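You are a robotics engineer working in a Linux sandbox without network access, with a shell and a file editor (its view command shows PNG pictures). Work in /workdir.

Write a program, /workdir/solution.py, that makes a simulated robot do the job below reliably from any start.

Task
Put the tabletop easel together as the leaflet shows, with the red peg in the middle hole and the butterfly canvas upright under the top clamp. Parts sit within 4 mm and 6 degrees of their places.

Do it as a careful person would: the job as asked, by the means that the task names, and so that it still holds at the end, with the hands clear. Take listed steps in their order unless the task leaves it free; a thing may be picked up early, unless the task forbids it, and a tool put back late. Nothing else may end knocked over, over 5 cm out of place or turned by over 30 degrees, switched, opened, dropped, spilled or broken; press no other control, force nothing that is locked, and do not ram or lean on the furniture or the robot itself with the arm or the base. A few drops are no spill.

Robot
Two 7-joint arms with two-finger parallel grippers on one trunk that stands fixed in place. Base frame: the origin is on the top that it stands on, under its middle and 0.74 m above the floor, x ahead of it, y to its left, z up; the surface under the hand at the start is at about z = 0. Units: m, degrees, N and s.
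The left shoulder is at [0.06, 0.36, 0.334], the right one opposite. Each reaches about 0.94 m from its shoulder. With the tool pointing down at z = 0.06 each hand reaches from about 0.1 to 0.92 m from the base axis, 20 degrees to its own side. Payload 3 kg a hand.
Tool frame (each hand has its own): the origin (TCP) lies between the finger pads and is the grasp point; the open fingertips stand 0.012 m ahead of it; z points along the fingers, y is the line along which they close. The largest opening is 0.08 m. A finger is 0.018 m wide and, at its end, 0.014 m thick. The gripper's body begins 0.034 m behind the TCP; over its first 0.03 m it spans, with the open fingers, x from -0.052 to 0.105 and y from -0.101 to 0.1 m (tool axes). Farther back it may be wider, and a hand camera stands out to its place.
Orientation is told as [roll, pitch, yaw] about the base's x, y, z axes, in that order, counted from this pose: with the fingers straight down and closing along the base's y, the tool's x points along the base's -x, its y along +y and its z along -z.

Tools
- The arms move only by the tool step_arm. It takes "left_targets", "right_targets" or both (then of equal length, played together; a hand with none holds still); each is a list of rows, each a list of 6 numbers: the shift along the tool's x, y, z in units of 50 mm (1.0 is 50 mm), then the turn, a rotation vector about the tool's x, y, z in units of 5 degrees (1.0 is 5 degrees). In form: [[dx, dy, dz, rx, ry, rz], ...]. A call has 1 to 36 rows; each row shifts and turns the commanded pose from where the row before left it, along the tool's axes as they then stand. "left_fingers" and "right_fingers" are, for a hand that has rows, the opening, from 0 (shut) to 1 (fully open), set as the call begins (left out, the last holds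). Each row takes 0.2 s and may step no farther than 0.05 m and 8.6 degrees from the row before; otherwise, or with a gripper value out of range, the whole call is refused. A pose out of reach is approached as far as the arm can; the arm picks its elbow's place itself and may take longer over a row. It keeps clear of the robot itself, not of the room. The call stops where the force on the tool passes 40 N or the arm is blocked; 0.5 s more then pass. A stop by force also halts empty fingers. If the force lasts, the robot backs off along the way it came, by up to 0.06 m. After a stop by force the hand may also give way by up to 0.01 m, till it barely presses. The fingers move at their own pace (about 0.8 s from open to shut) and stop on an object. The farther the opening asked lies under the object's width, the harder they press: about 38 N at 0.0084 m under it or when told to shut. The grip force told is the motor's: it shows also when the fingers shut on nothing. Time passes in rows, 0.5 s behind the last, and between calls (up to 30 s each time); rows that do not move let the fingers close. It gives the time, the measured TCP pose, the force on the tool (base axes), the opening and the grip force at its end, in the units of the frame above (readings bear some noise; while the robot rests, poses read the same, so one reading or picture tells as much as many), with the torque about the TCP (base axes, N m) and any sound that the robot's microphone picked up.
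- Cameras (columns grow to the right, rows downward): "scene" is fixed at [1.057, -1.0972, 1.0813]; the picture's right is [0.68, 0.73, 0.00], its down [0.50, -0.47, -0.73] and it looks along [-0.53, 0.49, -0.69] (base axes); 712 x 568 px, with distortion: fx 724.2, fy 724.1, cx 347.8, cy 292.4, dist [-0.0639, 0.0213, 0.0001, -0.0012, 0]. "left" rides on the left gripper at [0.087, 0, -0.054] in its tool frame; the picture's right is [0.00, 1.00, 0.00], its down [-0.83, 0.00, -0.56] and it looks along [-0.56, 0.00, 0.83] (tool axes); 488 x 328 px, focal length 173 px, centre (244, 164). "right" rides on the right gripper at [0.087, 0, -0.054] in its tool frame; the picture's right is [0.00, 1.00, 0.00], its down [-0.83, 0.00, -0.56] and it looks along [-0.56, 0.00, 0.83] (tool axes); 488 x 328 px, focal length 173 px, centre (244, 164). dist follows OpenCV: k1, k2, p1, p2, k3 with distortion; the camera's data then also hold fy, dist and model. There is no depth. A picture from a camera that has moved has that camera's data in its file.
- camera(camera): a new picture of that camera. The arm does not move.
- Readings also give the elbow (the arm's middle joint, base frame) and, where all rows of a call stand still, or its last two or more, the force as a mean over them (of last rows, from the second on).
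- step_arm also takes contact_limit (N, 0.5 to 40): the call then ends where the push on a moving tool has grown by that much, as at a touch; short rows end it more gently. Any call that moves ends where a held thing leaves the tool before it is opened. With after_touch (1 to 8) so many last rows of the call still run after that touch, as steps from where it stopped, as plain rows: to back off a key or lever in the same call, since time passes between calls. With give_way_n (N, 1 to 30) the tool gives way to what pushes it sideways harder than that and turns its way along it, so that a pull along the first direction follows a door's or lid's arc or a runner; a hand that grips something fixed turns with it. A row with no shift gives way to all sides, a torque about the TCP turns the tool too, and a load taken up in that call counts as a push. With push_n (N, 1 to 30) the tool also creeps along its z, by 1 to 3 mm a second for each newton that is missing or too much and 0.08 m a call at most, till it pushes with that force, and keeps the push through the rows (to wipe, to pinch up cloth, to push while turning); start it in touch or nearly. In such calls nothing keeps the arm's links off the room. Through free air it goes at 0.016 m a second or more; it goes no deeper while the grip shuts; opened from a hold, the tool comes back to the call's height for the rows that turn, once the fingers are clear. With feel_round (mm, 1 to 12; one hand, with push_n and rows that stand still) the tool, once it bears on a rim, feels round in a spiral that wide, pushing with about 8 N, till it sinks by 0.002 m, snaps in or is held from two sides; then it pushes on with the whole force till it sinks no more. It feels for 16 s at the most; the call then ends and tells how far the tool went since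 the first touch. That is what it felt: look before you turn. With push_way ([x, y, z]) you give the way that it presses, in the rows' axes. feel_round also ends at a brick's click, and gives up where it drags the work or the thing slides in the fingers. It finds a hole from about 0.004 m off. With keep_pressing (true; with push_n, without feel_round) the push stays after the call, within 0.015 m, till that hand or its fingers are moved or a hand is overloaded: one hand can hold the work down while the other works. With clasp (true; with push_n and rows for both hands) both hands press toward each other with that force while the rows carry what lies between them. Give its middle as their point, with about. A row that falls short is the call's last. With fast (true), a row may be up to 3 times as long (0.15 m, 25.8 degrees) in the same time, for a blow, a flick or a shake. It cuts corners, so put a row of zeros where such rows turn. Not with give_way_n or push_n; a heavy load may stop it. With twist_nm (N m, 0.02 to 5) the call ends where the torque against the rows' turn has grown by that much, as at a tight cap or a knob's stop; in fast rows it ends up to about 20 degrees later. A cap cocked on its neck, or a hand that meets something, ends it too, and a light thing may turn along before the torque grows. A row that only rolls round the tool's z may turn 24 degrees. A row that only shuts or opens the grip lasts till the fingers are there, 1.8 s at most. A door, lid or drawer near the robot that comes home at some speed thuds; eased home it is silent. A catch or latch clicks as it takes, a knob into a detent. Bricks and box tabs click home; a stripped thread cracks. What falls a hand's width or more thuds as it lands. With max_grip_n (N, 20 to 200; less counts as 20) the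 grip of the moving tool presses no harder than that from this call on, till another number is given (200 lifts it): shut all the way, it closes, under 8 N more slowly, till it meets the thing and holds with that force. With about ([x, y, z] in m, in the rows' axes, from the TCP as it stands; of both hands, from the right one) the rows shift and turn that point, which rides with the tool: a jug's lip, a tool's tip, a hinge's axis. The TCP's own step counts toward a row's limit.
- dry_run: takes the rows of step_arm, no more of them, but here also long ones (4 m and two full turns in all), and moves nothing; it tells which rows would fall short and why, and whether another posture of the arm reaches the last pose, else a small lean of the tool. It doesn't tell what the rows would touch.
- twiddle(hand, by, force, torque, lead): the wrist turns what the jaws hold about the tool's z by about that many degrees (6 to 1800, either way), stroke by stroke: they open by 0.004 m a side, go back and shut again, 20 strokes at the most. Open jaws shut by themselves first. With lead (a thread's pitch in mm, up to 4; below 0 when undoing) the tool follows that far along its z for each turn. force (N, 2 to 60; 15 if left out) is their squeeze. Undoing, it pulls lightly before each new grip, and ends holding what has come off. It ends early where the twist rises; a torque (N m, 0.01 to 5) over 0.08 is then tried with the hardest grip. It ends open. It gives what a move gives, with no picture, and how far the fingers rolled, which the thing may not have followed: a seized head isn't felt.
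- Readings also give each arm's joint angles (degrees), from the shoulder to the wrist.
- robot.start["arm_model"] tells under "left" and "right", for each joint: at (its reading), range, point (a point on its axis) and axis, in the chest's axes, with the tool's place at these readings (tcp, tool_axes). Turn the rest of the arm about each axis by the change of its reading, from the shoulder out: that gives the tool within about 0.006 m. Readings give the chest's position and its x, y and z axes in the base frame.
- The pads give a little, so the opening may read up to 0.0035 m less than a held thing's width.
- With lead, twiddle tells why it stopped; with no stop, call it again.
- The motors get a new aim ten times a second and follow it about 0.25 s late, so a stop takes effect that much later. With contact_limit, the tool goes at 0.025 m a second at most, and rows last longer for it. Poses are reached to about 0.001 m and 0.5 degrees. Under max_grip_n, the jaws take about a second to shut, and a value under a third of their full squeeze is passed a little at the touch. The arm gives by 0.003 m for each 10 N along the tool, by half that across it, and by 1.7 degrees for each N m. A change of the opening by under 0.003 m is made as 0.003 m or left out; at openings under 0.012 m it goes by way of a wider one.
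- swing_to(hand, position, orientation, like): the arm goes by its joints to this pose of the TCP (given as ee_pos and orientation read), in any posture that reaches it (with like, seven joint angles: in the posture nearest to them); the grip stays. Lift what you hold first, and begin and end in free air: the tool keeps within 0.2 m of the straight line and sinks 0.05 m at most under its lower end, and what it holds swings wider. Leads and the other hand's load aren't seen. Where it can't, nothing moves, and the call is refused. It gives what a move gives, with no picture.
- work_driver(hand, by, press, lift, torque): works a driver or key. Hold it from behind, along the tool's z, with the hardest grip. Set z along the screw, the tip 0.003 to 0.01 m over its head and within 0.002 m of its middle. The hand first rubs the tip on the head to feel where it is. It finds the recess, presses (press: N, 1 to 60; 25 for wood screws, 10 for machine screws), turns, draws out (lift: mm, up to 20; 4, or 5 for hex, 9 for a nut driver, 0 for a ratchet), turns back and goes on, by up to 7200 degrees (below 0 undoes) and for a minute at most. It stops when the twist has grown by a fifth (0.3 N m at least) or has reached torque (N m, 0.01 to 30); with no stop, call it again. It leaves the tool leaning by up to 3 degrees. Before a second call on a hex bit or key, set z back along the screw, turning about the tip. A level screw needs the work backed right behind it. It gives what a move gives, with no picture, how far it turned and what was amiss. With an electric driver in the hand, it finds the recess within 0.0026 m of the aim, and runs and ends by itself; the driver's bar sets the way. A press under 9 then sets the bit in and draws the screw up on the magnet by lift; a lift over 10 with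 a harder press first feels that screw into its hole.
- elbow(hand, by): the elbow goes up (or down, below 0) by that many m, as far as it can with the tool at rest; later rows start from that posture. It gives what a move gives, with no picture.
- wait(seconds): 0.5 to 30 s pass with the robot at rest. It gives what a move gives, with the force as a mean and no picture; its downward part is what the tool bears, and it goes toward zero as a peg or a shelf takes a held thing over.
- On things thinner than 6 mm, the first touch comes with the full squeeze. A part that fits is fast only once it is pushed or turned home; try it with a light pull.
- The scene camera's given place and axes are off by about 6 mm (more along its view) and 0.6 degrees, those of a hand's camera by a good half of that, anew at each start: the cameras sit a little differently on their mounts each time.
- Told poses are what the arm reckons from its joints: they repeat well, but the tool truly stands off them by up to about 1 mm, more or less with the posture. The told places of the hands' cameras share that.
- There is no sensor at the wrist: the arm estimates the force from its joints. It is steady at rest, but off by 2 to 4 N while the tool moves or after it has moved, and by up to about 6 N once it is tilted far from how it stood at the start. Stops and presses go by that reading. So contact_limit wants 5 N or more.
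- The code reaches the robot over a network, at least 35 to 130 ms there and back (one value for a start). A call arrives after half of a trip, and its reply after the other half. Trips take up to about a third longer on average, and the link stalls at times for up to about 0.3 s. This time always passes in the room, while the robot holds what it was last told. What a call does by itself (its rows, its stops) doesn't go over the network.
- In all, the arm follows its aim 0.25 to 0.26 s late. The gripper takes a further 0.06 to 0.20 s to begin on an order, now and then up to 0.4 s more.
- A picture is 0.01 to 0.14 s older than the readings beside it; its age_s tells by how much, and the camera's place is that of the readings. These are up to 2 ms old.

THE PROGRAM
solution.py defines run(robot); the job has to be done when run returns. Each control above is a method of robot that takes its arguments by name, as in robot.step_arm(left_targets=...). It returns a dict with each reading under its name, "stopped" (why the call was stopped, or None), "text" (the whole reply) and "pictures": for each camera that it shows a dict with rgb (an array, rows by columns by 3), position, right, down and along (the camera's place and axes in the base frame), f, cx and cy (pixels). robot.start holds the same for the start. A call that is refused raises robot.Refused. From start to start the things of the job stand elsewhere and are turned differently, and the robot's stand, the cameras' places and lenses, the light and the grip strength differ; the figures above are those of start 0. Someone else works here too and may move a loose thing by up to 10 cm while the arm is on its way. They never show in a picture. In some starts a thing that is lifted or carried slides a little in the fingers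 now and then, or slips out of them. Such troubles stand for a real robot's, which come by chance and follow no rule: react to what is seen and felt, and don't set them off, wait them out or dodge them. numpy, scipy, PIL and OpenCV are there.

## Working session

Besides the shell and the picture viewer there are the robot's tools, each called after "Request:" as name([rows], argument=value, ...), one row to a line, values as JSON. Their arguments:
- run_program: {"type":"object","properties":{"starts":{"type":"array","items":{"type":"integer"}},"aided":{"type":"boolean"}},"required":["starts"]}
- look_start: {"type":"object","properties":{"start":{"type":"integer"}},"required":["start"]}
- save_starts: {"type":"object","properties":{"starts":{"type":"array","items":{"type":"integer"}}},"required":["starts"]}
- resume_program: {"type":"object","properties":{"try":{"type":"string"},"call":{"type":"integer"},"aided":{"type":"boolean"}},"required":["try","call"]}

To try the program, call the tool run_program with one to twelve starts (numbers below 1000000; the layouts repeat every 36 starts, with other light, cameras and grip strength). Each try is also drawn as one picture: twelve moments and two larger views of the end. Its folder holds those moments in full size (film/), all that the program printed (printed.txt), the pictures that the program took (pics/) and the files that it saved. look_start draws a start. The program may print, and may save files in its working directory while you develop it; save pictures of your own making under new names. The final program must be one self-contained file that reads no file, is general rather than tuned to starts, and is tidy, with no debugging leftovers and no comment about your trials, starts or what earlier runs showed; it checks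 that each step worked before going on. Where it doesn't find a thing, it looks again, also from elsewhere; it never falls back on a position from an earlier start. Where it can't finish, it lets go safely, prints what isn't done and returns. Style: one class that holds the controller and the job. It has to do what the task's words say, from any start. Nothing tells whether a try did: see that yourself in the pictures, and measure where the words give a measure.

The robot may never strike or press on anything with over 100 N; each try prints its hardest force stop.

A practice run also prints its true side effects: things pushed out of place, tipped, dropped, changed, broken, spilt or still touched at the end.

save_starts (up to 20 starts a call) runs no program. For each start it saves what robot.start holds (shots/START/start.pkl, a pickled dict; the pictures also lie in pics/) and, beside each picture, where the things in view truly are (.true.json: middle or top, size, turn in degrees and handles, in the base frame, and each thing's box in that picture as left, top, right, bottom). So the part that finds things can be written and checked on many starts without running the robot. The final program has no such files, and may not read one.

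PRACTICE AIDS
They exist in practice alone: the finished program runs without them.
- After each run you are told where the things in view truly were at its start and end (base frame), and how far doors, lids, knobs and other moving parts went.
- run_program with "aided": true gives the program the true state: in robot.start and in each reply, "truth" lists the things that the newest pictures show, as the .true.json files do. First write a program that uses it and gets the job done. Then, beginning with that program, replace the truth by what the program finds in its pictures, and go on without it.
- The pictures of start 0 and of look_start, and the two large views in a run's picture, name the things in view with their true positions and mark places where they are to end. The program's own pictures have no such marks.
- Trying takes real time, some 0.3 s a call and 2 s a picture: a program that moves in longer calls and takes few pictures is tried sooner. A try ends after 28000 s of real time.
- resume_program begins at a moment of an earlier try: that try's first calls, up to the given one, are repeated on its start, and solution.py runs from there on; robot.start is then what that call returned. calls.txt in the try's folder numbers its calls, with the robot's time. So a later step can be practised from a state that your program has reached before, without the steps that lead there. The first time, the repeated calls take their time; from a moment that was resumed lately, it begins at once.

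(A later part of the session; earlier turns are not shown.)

```bash
cd /workdir && wc -l dev/core.py dev/job.py && cat dev/mk.sh && cat dev/core.py | sed -n 1,420p
```

```text
  827 dev/core.py
  386 dev/job.py
 1213 total
#!/bin/bash
# usage: mk.sh [run call]
cd /workdir; cat dev/core.py dev/job.py > dev/easel.py
cat dev/easel.py dev/log.py > solution.py
if [ -n "$1" ]; then echo "RESUME = ('$1', $2)" >> solution.py; else echo "RESUME = None" >> solution.py; fi
python3 -m py_compile solution.py && python3 -m pyflakes dev/easel.py 2>/dev/null; true
"""Puts the tabletop easel together with the right arm, guided by its hand camera.

Lengths are in mm and angles in degrees. A pose is a 4x4 matrix, and a box is the 4x4 matrix
that maps the cube [-1, 1]^3 onto it. In a part's frame x is its width, -y its front and z up.
"""
import contextlib
import itertools

import cv2
import numpy as np
from numpy.linalg import inv, norm
from scipy.spatial.transform import Rotation


def move(x=0.0, y=0.0, z=0.0):
    pose = np.eye(4)
    pose[:3, 3] = x, y, z
    return pose


def turn(axes, degrees):
    pose = np.eye(4)
    pose[:3, :3] = Rotation.from_euler(axes, degrees, degrees=True).as_matrix()
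    return pose


def twist(six):
    """The pose for a shift and a rotation vector."""
    pose = move(*six[:3])
    pose[:3, :3] = Rotation.from_rotvec(six[3:], degrees=True).as_matrix()
    return pose


def untwist(pose):
    return np.r_[pose[:3, 3], Rotation.from_matrix(pose[:3, :3]).as_rotvec(degrees=True)]


def apply(pose, points):
    return np.asarray(points) @ pose[:3, :3].T + pose[:3, 3]


def pointing(point, into, ahead, tilt):
    """The tool at a point: its fingers point along into, tilted towards ahead, the side that its camera is on."""
    pose = move(*point)
    pose[:3, :3] = np.c_[ahead, np.cross(into, ahead), into]
    return pose @ turn('y', tilt)


def blocks(*spans):
    """Boxes from spans (x0, x1, y0, y1, z0, z1)."""
    return np.array([move(*np.add(s[::2], s[1::2]) / 2) @ np.diag([*np.abs(np.subtract(s[1::2], s[::2])) / 2, 1])
                     for s in spans]).reshape(-1, 4, 4)


def collar(half, front, back, low, high):
    """Four boxes round the hole that takes the mast."""
    x, y = 12.4, 8.4
    return blocks((-half, -x, front, back, low, high), (x, half, front, back, low, high),
                  (-x, x, front, -y, low, high), (-x, x, y, back, low, high))


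X, Y, Z = np.eye(3)
DOWN = turn('y', 180)
LENS = np.array([87, 0, -54])
STEPS = ('foot', 'mast', 'peg', 'ledge', 'canvas', 'clamp')
SOCKET, SOCKET_DEPTH = move(0, 28.5, 66.2) @ turn('x', -12), 40
MAST, HOLES = 290, (62, 88, 114)
SHAPES = {
    'foot': np.r_[blocks((-87, -63, -95, 95, 0, 18.3), (63, 87, -95, 95, 0, 18.3), (-63, 63, -85.6, -61.3, 0, 16.5),
                         (-63, 63, -11.6, 56.4, 0, 16.5)), SOCKET @ collar(28, -20, 20, -56, 0)],
    'mast': blocks((-12, 12, -8, 8, 0, MAST - 3.5), (-9.5, 9.5, -5.5, 5.5, MAST - 3.5, MAST)),
    'peg': blocks((-6, 6, -18, 0, -6, 6), (-2.5, 2.5, 0, 20, -2.5, 2.5)),
    'ledge': np.r_[collar(24, -36, 19, 0, 18), blocks((-75, -24, -36, -3.8, 0, 18), (24, 75, -36, -3.8, 0, 18),
                                                      (-75, 75, -36, -29.6, 18, 25))],
    'canvas': blocks((-65, 65, -8.5, 8.5, 0, 130)),
    'clamp': np.r_[collar(26, -36, 19, 0, 18), blocks((-26, 26, -36, -29.6, -7, 0))],
    'board': blocks((-170, 170, -105, 105, 0, 6)),
    'leaflet': move(0, -96, 0) @ turn('x', -19.5) @ blocks((-210, 210, 0, 3, 0, 281)),
    'table': blocks((-1700, 0, -1200, 1200, -100, 0)),
}
MIDDLES = {'foot': (0, 0, 10), 'mast': (0, 0, 145), 'peg': (0, -5, 0), 'ledge': (0, -15, 9), 'canvas': (0, 0, 65),
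           'clamp': (0, -8.5, 9), 'board': (0, 0, 3), 'leaflet': (0, -96, 0)}
# The rests, rails and cradle on the parts board.
FIXTURES = blocks((-118, -108, -2, 32, 6, 13), (108, 118, -2, 32, 6, 13), (15, 105, 62, 98, 6, 20),
                  (32, 39, -78, -37, 6, 14), (64, 71, -78, -37, 6, 14), (104, 136, -72, -59, 6, 9))
# The trunk, the arms' bases, the parked left hand and the furniture beyond the table.
ROOM = blocks((-22, 22, -22, 22, 0, 1200), (-130, 75, -48, 48, 0, 110), (-90, 140, -450, -270, 0, 200),
              (-90, 140, 270, 450, 0, 450), (400, 680, 50, 450, 520, 900), (440, 1000, 100, 700, -700, 200))
HAND = blocks((-20, 20, -102, 102, -50, -36), (-32, 32, -102, 102, -104, -50), (-52, -28, -16, 16, -85, -47))
WRIST = np.r_[blocks((-44, 44, -44, 44, -210, -104), (-35, 35, -95, -44, -160, -110), (28, 85, -10, 10, -100, -70)),
              move(93, 0, -68.5) @ turn('y', -34) @ blocks((-12, 12, -14, 14, -17, 17))]
# Each part's host, and its place on the host.
PLACES = {'mast': ('foot', SOCKET @ move(z=-SOCKET_DEPTH)), 'peg': ('mast', move(0, -8, HOLES[1])),
          'ledge': ('mast', move(z=HOLES[1] + 8.5)), 'canvas': ('ledge', move(0, -17.5, 18)),
          'clamp': ('mast', move(z=HOLES[1] + 8.5 + 18 + 130))}
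# How each thing lies at first, and a mix of red, green and blue in which its top stands out.
RESTS = {'foot': move(), 'board': move(), 'leaflet': move(), 'mast': move(145, 0, 21) @ turn('zy', (-90, -90)),
         'peg': move(z=14.5), 'ledge': move(z=6), 'clamp': move(z=12), 'canvas': move(z=6)}
# The ways in which a fallen part may come to rest, as turns about x and y.
FALLS = {'foot': [(0, 0)], 'mast': [(90, 0), (0, 90)], 'peg': [(0, 0), (90, 0)], 'canvas': [(0, 0), (90, 0)],
         'ledge': [(0, 0), (180, 0), (90, 0), (-90, 0)], 'clamp': [(0, 0), (180, 0), (90, 0), (-90, 0), (0, 90), (0, -90)]}
# The turns that leave the canvas's outline as it is.
TWINS = {'canvas': [move(z=65) @ turn('yz', (a, b)) @ move(z=-65) for a in (0, 90, 180, 270) for b in (0, 180)]}
# Where a part can be held however it lies: a point, the axis along which the fingers close, and the width.
HOLDS = {'foot': [], 'mast': [((0, 0, z), axis, width) for z in (100, 145, 190) for axis, width in ((X, 24), (Y, 16))],
         'peg': [((0, -9, 0), X, 17), ((0, -9, 0), Z, 17)], 'canvas': [((x, 0, z), Y, 17) for x in (-48, 48) for z in (17, 113)],
         'ledge': [((0, 8, 9), X, 48), ((0, -8.5, 9), Y, 55)]
         + [(point, axis, width) for x in (-50, 50) for point, axis, width in (((x, -19.9, 9), Y, 32.2), ((x, -33, 12.5), Z, 25))],
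         'clamp': [((0, -8.5, 9), X, 52), ((0, -8.5, 9), Y, 55), ((0, 10, 9), Z, 18)]}
# Level spots on and beside the board, in its frame.
SPOTS = (-40, -20, 6), (-255, -40, 0), (255, -10, 0), (255, 60, 0)
BERTHS = {'mast': move(0, 15) @ turn('z', 180), 'peg': move(120, -55), 'canvas': move(60, 80)}
TINTS = {'peg': [(0.6, -0.9, 0.3)], 'board': [(-1, 0, 1)], 'leaflet': [(-0.5, 0, 1)]}
WOOD = [(1, 0, -1), (0.33, 0.33, 0.33)]
TABLE_TOP, TABLE_BACK = (100, 580, -900, 180), (-150, 250, -950, -500)
# Camera places for the survey, each with the hand's heading and pitch.
OUTLOOKS = (((420, -550, 330), -95, 15), ((350, -580, 380), -10, 20), ((400, -620, 320), 70, 15),
            ((420, -270, 320), 95, 15), ((370, -260, 380), 10, 20), ((420, -120, 330), -55, 15))
SEEDS = np.array([[a, -10, 0, 120, b, 60, c] for a in (-40, 30) for b in (-70, 0, 70) for c in (-150, -45, 60)], float)
HOVER, LEAN, CORNER = 60, 15, np.array([12, 8])
TILTS, TRIES, SEEN = np.arange(-45, 53, 7.5), 24, 0.36


class Easel:
    """The arm's controller, its sight and the job."""

    def __init__(self, robot):
        self.robot = robot
        self.edges = {name: self.outline(name) for name in SHAPES}
        self.poses, self.built = {}, []
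        self.target = self.held = self.in_hand = self.held_width = self.pickup = None
        self.misses, self.fumbles, self.easel_lost = 0, 0, False
        self.random = np.random.default_rng(0)
        self.load_arm(robot.start)
        self.read(robot.start)
        self.aim = self.tool
        picture = robot.start['pictures']['right']
        camera = move(*np.multiply(picture['position'], 1000))
        camera[:3, :3] = Rotation.from_matrix(np.c_[picture['right'], picture['down'], picture['along']]).as_matrix()
        self.mount = inv(self.tool) @ camera

    # ---- The arm's model

    def load_arm(self, start):
        model = start['arm_model']['right']
        chest = move(*np.multiply(start['chest position'], 1000))
        chest[:3, :3] = np.transpose(start['chest axes'])
        self.zero, self.limits = np.array(model['at']), np.array(model['range'])
        self.pivots = apply(chest, np.multiply(model['point'], 1000))
        self.axes = np.array(model['axis']) @ chest[:3, :3].T
        self.axes /= norm(self.axes, axis=1, keepdims=True)
        self.flange = chest @ move(*np.multiply(model['tcp'], 1000))
        self.flange[:3, :3] = Rotation.from_matrix(chest[:3, :3] @ np.transpose(model['tool_axes'])).as_matrix()

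    def forward(self, postures):
        """Tool poses, joint places and joint axes for rows of joint angles."""
        count = len(postures)
        spins = Rotation.from_rotvec(((postures - self.zero)[..., None] * self.axes).reshape(-1, 3), degrees=True)
        spins = spins.as_matrix().reshape(count, 7, 3, 3)
        link = np.tile(np.eye(4), (count, 1, 1))
        points, axes = np.empty((2, count, 7, 3))
        for i in range(7):
            points[:, i], axes[:, i] = link[:, :3, :3] @ self.pivots[i] + link[:, :3, 3], link[:, :3, :3] @ self.axes[i]
            link[:, :3, :3] = link[:, :3, :3] @ spins[:, i]
            link[:, :3, 3] = points[:, i] - link[:, :3, :3] @ self.pivots[i]
        return link @ self.flange, points, axes

    def strain(self, postures):
        """How awkward postures are, and the slope of that."""
        low = np.maximum(35 - (postures - self.limits[:, 0]), 0)
        high = np.maximum(35 - (self.limits[:, 1] - postures), 0)
        weights = np.array([0.3, 0, 1, 0, 0.4, 0, 0]) / 90 ** 2
        return (((low ** 2 + high ** 2) / 400 + weights * postures ** 2).sum(1),
                2 * ((high - low) / 400 + weights * postures))

    def inverse(self, pose, postures, steps=40):
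        """Easy postures that reach the pose, each found from one of those given, and which of them do reach it."""
        for step in range(steps):
            tools, points, axes = self.forward(postures)
            twists = Rotation.from_matrix(pose[:3, :3] @ tools[:, :3, :3].transpose(0, 2, 1)).as_rotvec()
            error = np.c_[(pose[:3, 3] - tools[:, :3, 3]) / 250, twists]
            jacobian = np.concatenate([np.cross(axes, tools[:, None, :3, 3] - points) / 250, axes], axis=2)
            solver = jacobian @ inv(jacobian.transpose(0, 2, 1) @ jacobian + 0.005 * np.eye(6))
            ease = -np.clip(3 * self.strain(postures)[1], -0.1, 0.1) * (step < steps - 6)
            change = ease + (solver @ (error - (ease[:, None] @ jacobian)[:, 0])[..., None])[..., 0]
            change *= np.minimum(1, 0.4 / (np.abs(change).max(1, keepdims=True) + 1e-9))
            postures = np.clip(postures + np.degrees(change), self.limits[:, 0] + 4, self.limits[:, 1] - 4)
        return postures, np.abs(error).max(1) < 0.003

    # ---- Clearance

    @staticmethod
    def gaps(boxes, others):
        """For each box a lower bound of its distance from the others, by separating axes."""
        a, b = boxes.reshape(-1, 4, 4), others
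        faces = b[:, :3, :3] / norm(b[:, :3, :3], axis=1, keepdims=True)
        apart = (np.abs(np.einsum('ijk,jkl->ijl', a[:, None, :3, 3] - b[:, :3, 3], faces)) - norm(b[:, :3, :3], axis=1)
                 - np.abs(a[:, None, :3, :3].transpose(0, 1, 3, 2) @ faces).sum(2)).max(2)
        i, j = np.nonzero(apart < 30)
        u, v = a[i, :3, :3].transpose(0, 2, 1), b[j, :3, :3].transpose(0, 2, 1)
        axes = np.concatenate([u, v, np.cross(u[:, :, None], v[:, None]).reshape(-1, 9, 3) + 1e-9], axis=1)
        axes /= norm(axes, axis=2, keepdims=True)
        spread = np.abs(axes @ np.concatenate([u, v], axis=1).transpose(0, 2, 1)).sum(2)
        apart[i, j] = (np.abs(axes @ (a[i, :3, 3] - b[j, :3, 3])[..., None])[..., 0] - spread).max(1)
        return apart.min(1).reshape(boxes.shape[:-2])

    @staticmethod
    def fingers(inner, outer):
        """The room that the fingers take between two openings."""
        return blocks(*[(-x, x, side * inner / 2, side * (outer / 2 + thick), low, high) for side in (-1, 1)
                        for x, thick, low, high in ((9, 14, -8, 12), (10, 20, -22, -8), (11, 26, -36, -22))])

    def obstacles(self, *without):
        boxes = [ROOM] + [pose @ SHAPES[name] for name, pose in self.poses.items() if name not in (*without, self.held)]
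        if 'board' in self.poses:
            boxes.append(self.poses['board'] @ FIXTURES)
        return np.concatenate(boxes)

    def arm_gaps(self, postures, obstacles):
        """The clearance of forearm and wrist, taken as a row of balls."""
        points = self.forward(postures)[1]
        centres = np.stack([points[:, 3] + share * (points[:, 4] - points[:, 3]) for share in np.linspace(0, 1, 6)]
                           + [points[:, 6]], axis=1)
        balls = np.tile(np.eye(4), (*centres.shape[:2], 1, 1))
        balls[..., :3, 3] = centres
        behind = points[:, 3, 0] + 130
        return np.minimum((self.gaps(balls, obstacles) - (70, 65, 65, 75, 85, 85, 55)).min(1), behind)

    def posture(self, poses, obstacles, seeds=SEEDS):
        """The cost of following the poses in turn, and the best posture to begin in."""
        first = postures = seeds
        cost = np.zeros(len(seeds))
        for index, pose in enumerate(poses):
            before = postures
            postures, reached = self.inverse(pose, before, 20 if index else 40)
            if index:
                reached &= np.abs(postures - before).max(1) < 70
            else:
                first = postures
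            cost += np.where(reached, self.strain(postures)[0], np.inf) / len(poses)
            cost += np.where(self.arm_gaps(postures, obstacles) > 5, 0, np.inf)
            if np.isinf(cost).all():
                break
        cost += 0.1 * (((first - self.joints) / 90) ** 2).sum(1)
        return cost.min(), first[cost.argmin()]

    # ---- Motion

    def read(self, reply):
        self.tool = move(*np.multiply(reply['right_ee_pos'], 1000)) @ turn('xyz', reply['right_orientation']) @ DOWN
        self.joints = np.array(reply['right_joint angles'])
        self.opening = reply['right_grip_width'] * 1000

    def accept(self, reply, aim):
        """Takes in the reply to a move that aimed the tool at a pose, and returns why it was stopped, if it was."""
        self.read(reply)
        self.aim = self.tool if reply['stopped'] else aim @ twist(0.3 * untwist(inv(aim) @ self.tool))
        if self.held and self.opening < self.held_width - 5:
            name, self.held = self.held, None
            self.poses.pop(name)
            raise RuntimeError(f'the {name} slipped out of the fingers')
        return reply['stopped']

    def swing(self, hand, pose, posture):
        """Moves an arm by its joints, and tells whether it found a way."""
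        angles = Rotation.from_matrix((pose @ DOWN)[:3, :3]).as_euler('xyz', degrees=True)
        try:
            reply = self.robot.swing_to(hand=hand, position=(pose[:3, 3] / 1000).tolist(), orientation=angles.tolist(),
                                        like=[float(angle) for angle in posture])
        except self.robot.Refused:
            return False
        if self.accept(reply, pose if hand == 'right' else self.aim):
            raise RuntimeError(f'the {hand} arm was stopped on its way')
        return True

    def follow(self, poses, **options):
        """Steps the tool through poses, a row for each, and returns why it was stopped, if it was."""
        rows = [(untwist(inv(a) @ b) / (50, 50, 50, 5, 5, 5)).round(6).tolist() for a, b in zip([self.aim, *poses], poses)]
        for k in range(0, len(rows), 36):
            try:
                reply = self.robot.step_arm(right_targets=rows[k:k + 36], **options)
            except self.robot.Refused as refusal:
                raise RuntimeError(f'the arm refused a move: {refusal}') from refusal
            if self.accept(reply, poses[:k + 36][-1]):
                return reply['stopped']
        return ''

    def slide(self, goal, step=20.0, touch=None, about=(0, 0, 0)):
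        """Moves a point of the tool straight to the goal, so many mm a row, and tells whether it was stopped."""
        start, way = self.aim @ move(*about), untwist(inv(self.aim @ move(*about)) @ goal @ move(*about))
        count = int(max(norm(goal[:3, 3] - self.aim[:3, 3]) / step, norm(way[3:]) / 6)) + 1
        poses = [start @ twist(way * (k + 1) / count) @ inv(move(*about)) for k in range(count)]
        stopped = self.follow(poses, **({'contact_limit': touch} if touch else {}))
        if "row's line" in stopped:
            share = apply(inv(start) @ self.tool, about) @ way[:3] / (way[:3] @ way[:3] + 1e-6)
            self.aim = start @ twist(way * share) @ inv(move(*about))
        return bool(stopped)

    def jaws(self, opening):
        self.follow([self.aim], right_fingers=min(opening / 80, 1.0))

    def hand_gaps(self, tools, obstacles):
        """The clearance of the hand and its load at each tool pose."""
        body = [HAND, WRIST, self.fingers(self.opening, self.opening)]
        if self.held:
            body.append(self.in_hand @ SHAPES[self.held])
        return self.gaps(np.array(tools)[:, None] @ np.concatenate(body), obstacles).min(1)

    def open_air(self, pose, obstacles):
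        """The lowest pose straight above this one where the hand and its load have room to swing."""
        poses = [move(z=rise) @ pose for rise in range(0, 220, 10)]
        gaps = self.hand_gaps(poses, obstacles)
        passable = np.minimum.accumulate(gaps) > min(gaps[0], 4) - 1
        return poses[np.argmax(np.minimum(gaps, 25) * passable)]

    @staticmethod
    def between(start, end, step):
        """Postures on the way from one to another, the last included, at most a step apart."""
        return np.linspace(start, end, int(norm(end - start) / step) + 2)[1:]

    def rate(self, stops, obstacles):
        """The cost of a route, and by what share it lacks clearance. A load should stay low and well inside the table."""
        postures = np.concatenate([stops[:1]] + [self.between(a, b, 4) for a, b in zip(stops, stops[1:])])
        tools = self.forward(postures)[0]
        gaps = np.minimum(self.hand_gaps(tools, obstacles), self.arm_gaps(postures, obstacles) + 20)
        near_ends = np.minimum(gaps[[0, -1]] - 2, 18) + 0.6 * norm(postures[:, None] - stops[[0, -1]], axis=2)
        wanted = np.minimum(near_ends.min(1), {None: 45, 'foot': 25}.get(self.held, 35))
        lack = np.maximum((wanted - gaps) / np.maximum(wanted, 15), 0)
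        exposure = np.full(len(tools), 40.0)
        if self.held:
            x, _, z, _ = (tools @ self.in_hand @ (*MIDDLES[self.held], 1)).T
            exposure += z + 0.7 * np.maximum(x - self.poses['board'][0, 3], 0)
        return 10 * lack.max() + lack.sum() + exposure.sum() / 1000, lack.max()

    def route(self, start, end, obstacles):
        """Postures that lead clear of everything from one posture to another, found by shifting stops on the way."""
        def shifted(posture, shift):
            return self.inverse(move(*shift) @ self.forward(posture[None])[0][0], posture[None], 10)[0][0]

        stops = np.array([start + share * (end - start) for share in (0, 0.15, 0.5, 0.8, 1)])
        if self.held:
            heights = self.forward(stops)[0][:, 2, 3]
            stops[1:4] = [shifted(stops[k], (min(heights[[0, 4]]) - heights[k]) * Z) for k in (1, 2, 3)]
        cost, lack = self.rate(stops, obstacles)
        if lack < 0.05 and not self.held:
            return [start, end]
        for trial in range(500):
            tried, (first, last) = stops.copy(), np.sort(self.random.integers(1, 4, 2))
            shift = self.random.normal(0, self.random.choice((15, 40, 120)), 3)
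            tried[first:last + 1] = [shifted(stop, shift) for stop in stops[first:last + 1]]
            cost, lack, stops = min((cost, lack, stops), (*self.rate(tried, obstacles), tried), key=lambda option: option[0])
            if lack < 0.1 + trial / 1000 and trial >= (200 if self.held else 20):
                return stops
        raise RuntimeError('no clear way was found')

    def advance(self, start, end):
        """Takes the arm from one posture to the next: a load in slow rows, the empty hand in a swing."""
        tools = self.forward(self.between(start, end, 2))[0]
        if self.held or not self.swing('right', tools[-1], end):
            if 'force' in self.follow(tools):
                raise RuntimeError('the hand met something on its way')
            self.probe(f'advance {np.abs(self.joints - end).max():.0f}')
            if np.abs(self.joints - end).max() > 12:
                self.swing('right', tools[-1], end)
        if norm((self.tool - tools[-1])[:3, 3]) > 15:
            raise RuntimeError('the arm fell short on its way')

    def travel(self, pose, posture=None):
        """Rises to open air, moves the arm over and comes down to the pose."""
        obstacles = self.obstacles()
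        if posture is None:
            cost, posture = self.posture([pose], obstacles)
            if np.isinf(cost):
                raise RuntimeError('a pose is out of reach')
        raised, above = self.open_air(self.aim, obstacles), self.open_air(pose, obstacles)
        if raised[2, 3] > self.aim[2, 3] + 1:
            self.slide(raised)
        stops = self.route(self.joints, self.inverse(above, posture[None])[0][0], obstacles)
        stops = [stops[0], *np.concatenate([self.between(a, b, 70) for a, b in zip(stops, stops[1:])])]
        for start, end in zip(stops, stops[1:]):
            self.advance(start, end)
        if above[2, 3] > pose[2, 3] + 1 and self.slide(pose, touch=8):
            raise RuntimeError('the hand met something on its way down')

    # ---- Sight

    @staticmethod
    def outline(name):
        """Points along a thing's bevelled edges, each with the normals of the two faces that meet there."""
        def spoke(k):
            return np.array([np.cos(k * np.pi / 12), 0, np.sin(k * np.pi / 12)])

        def rim(radius, y, z, face, sense=1, step=1):
            return [(radius * spoke(k) + (0, y, z), face * Y, sense * spoke(k)) for k in np.arange(0, 24, step)]

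        if name == 'table':
            return np.array([(y * Y, X, Z) for y in range(-300, 300, 2)])
        if name == 'peg':
            sides = [((8.5 if y < 0 else 3.75) * spoke(k) + y * Y, spoke(k - 0.5), spoke(k + 0.5))
                     for k in range(24) for y in np.arange(-16.5, 16, 1.5)]
            return np.array(rim(8.7, -17.3, 0, -1, step=0.4) + rim(8.7, 0, 0, 1, step=0.4) + rim(2.6, 20, 0, 1, step=3) + sides)
        found, unit = [], inv(SHAPES[name])
        for box, axis, s, t in itertools.product(SHAPES[name], range(3), (-1, 1), (-1, 1)):
            u, v, w = box[:3, axis], s * box[:3, (axis + 1) % 3], t * box[:3, (axis + 2) % 3]
            count = int(norm(u)) + 1
            points = box[:3, 3] + v + w + np.outer((2 * np.arange(count) + 1) / count - 1, u)
            v, w = v / norm(v), w / norm(w)
            for side in (v - w, w - v, v + w):
                local = (points + 0.2 * side) @ unit[:, :3, :3].transpose(0, 2, 1) + unit[:, None, :3, 3]
                points = points[~(np.abs(local) <= 1).all(2).any(0)]
            found += [(point - 0.25 * (v + w), v, w) for point in points]
        if name == 'mast':
            for z, side in itertools.product(HOLES, (-1, 1)):
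                found += rim(4, 8 * side, z, side, -1)
        return np.array(found)

    @staticmethod
    def hidden(boxes, points, eye):
        unit = inv(boxes)
        spin, length = unit[:, :3, :3].transpose(0, 2, 1), norm(eye - points, axis=1)
```

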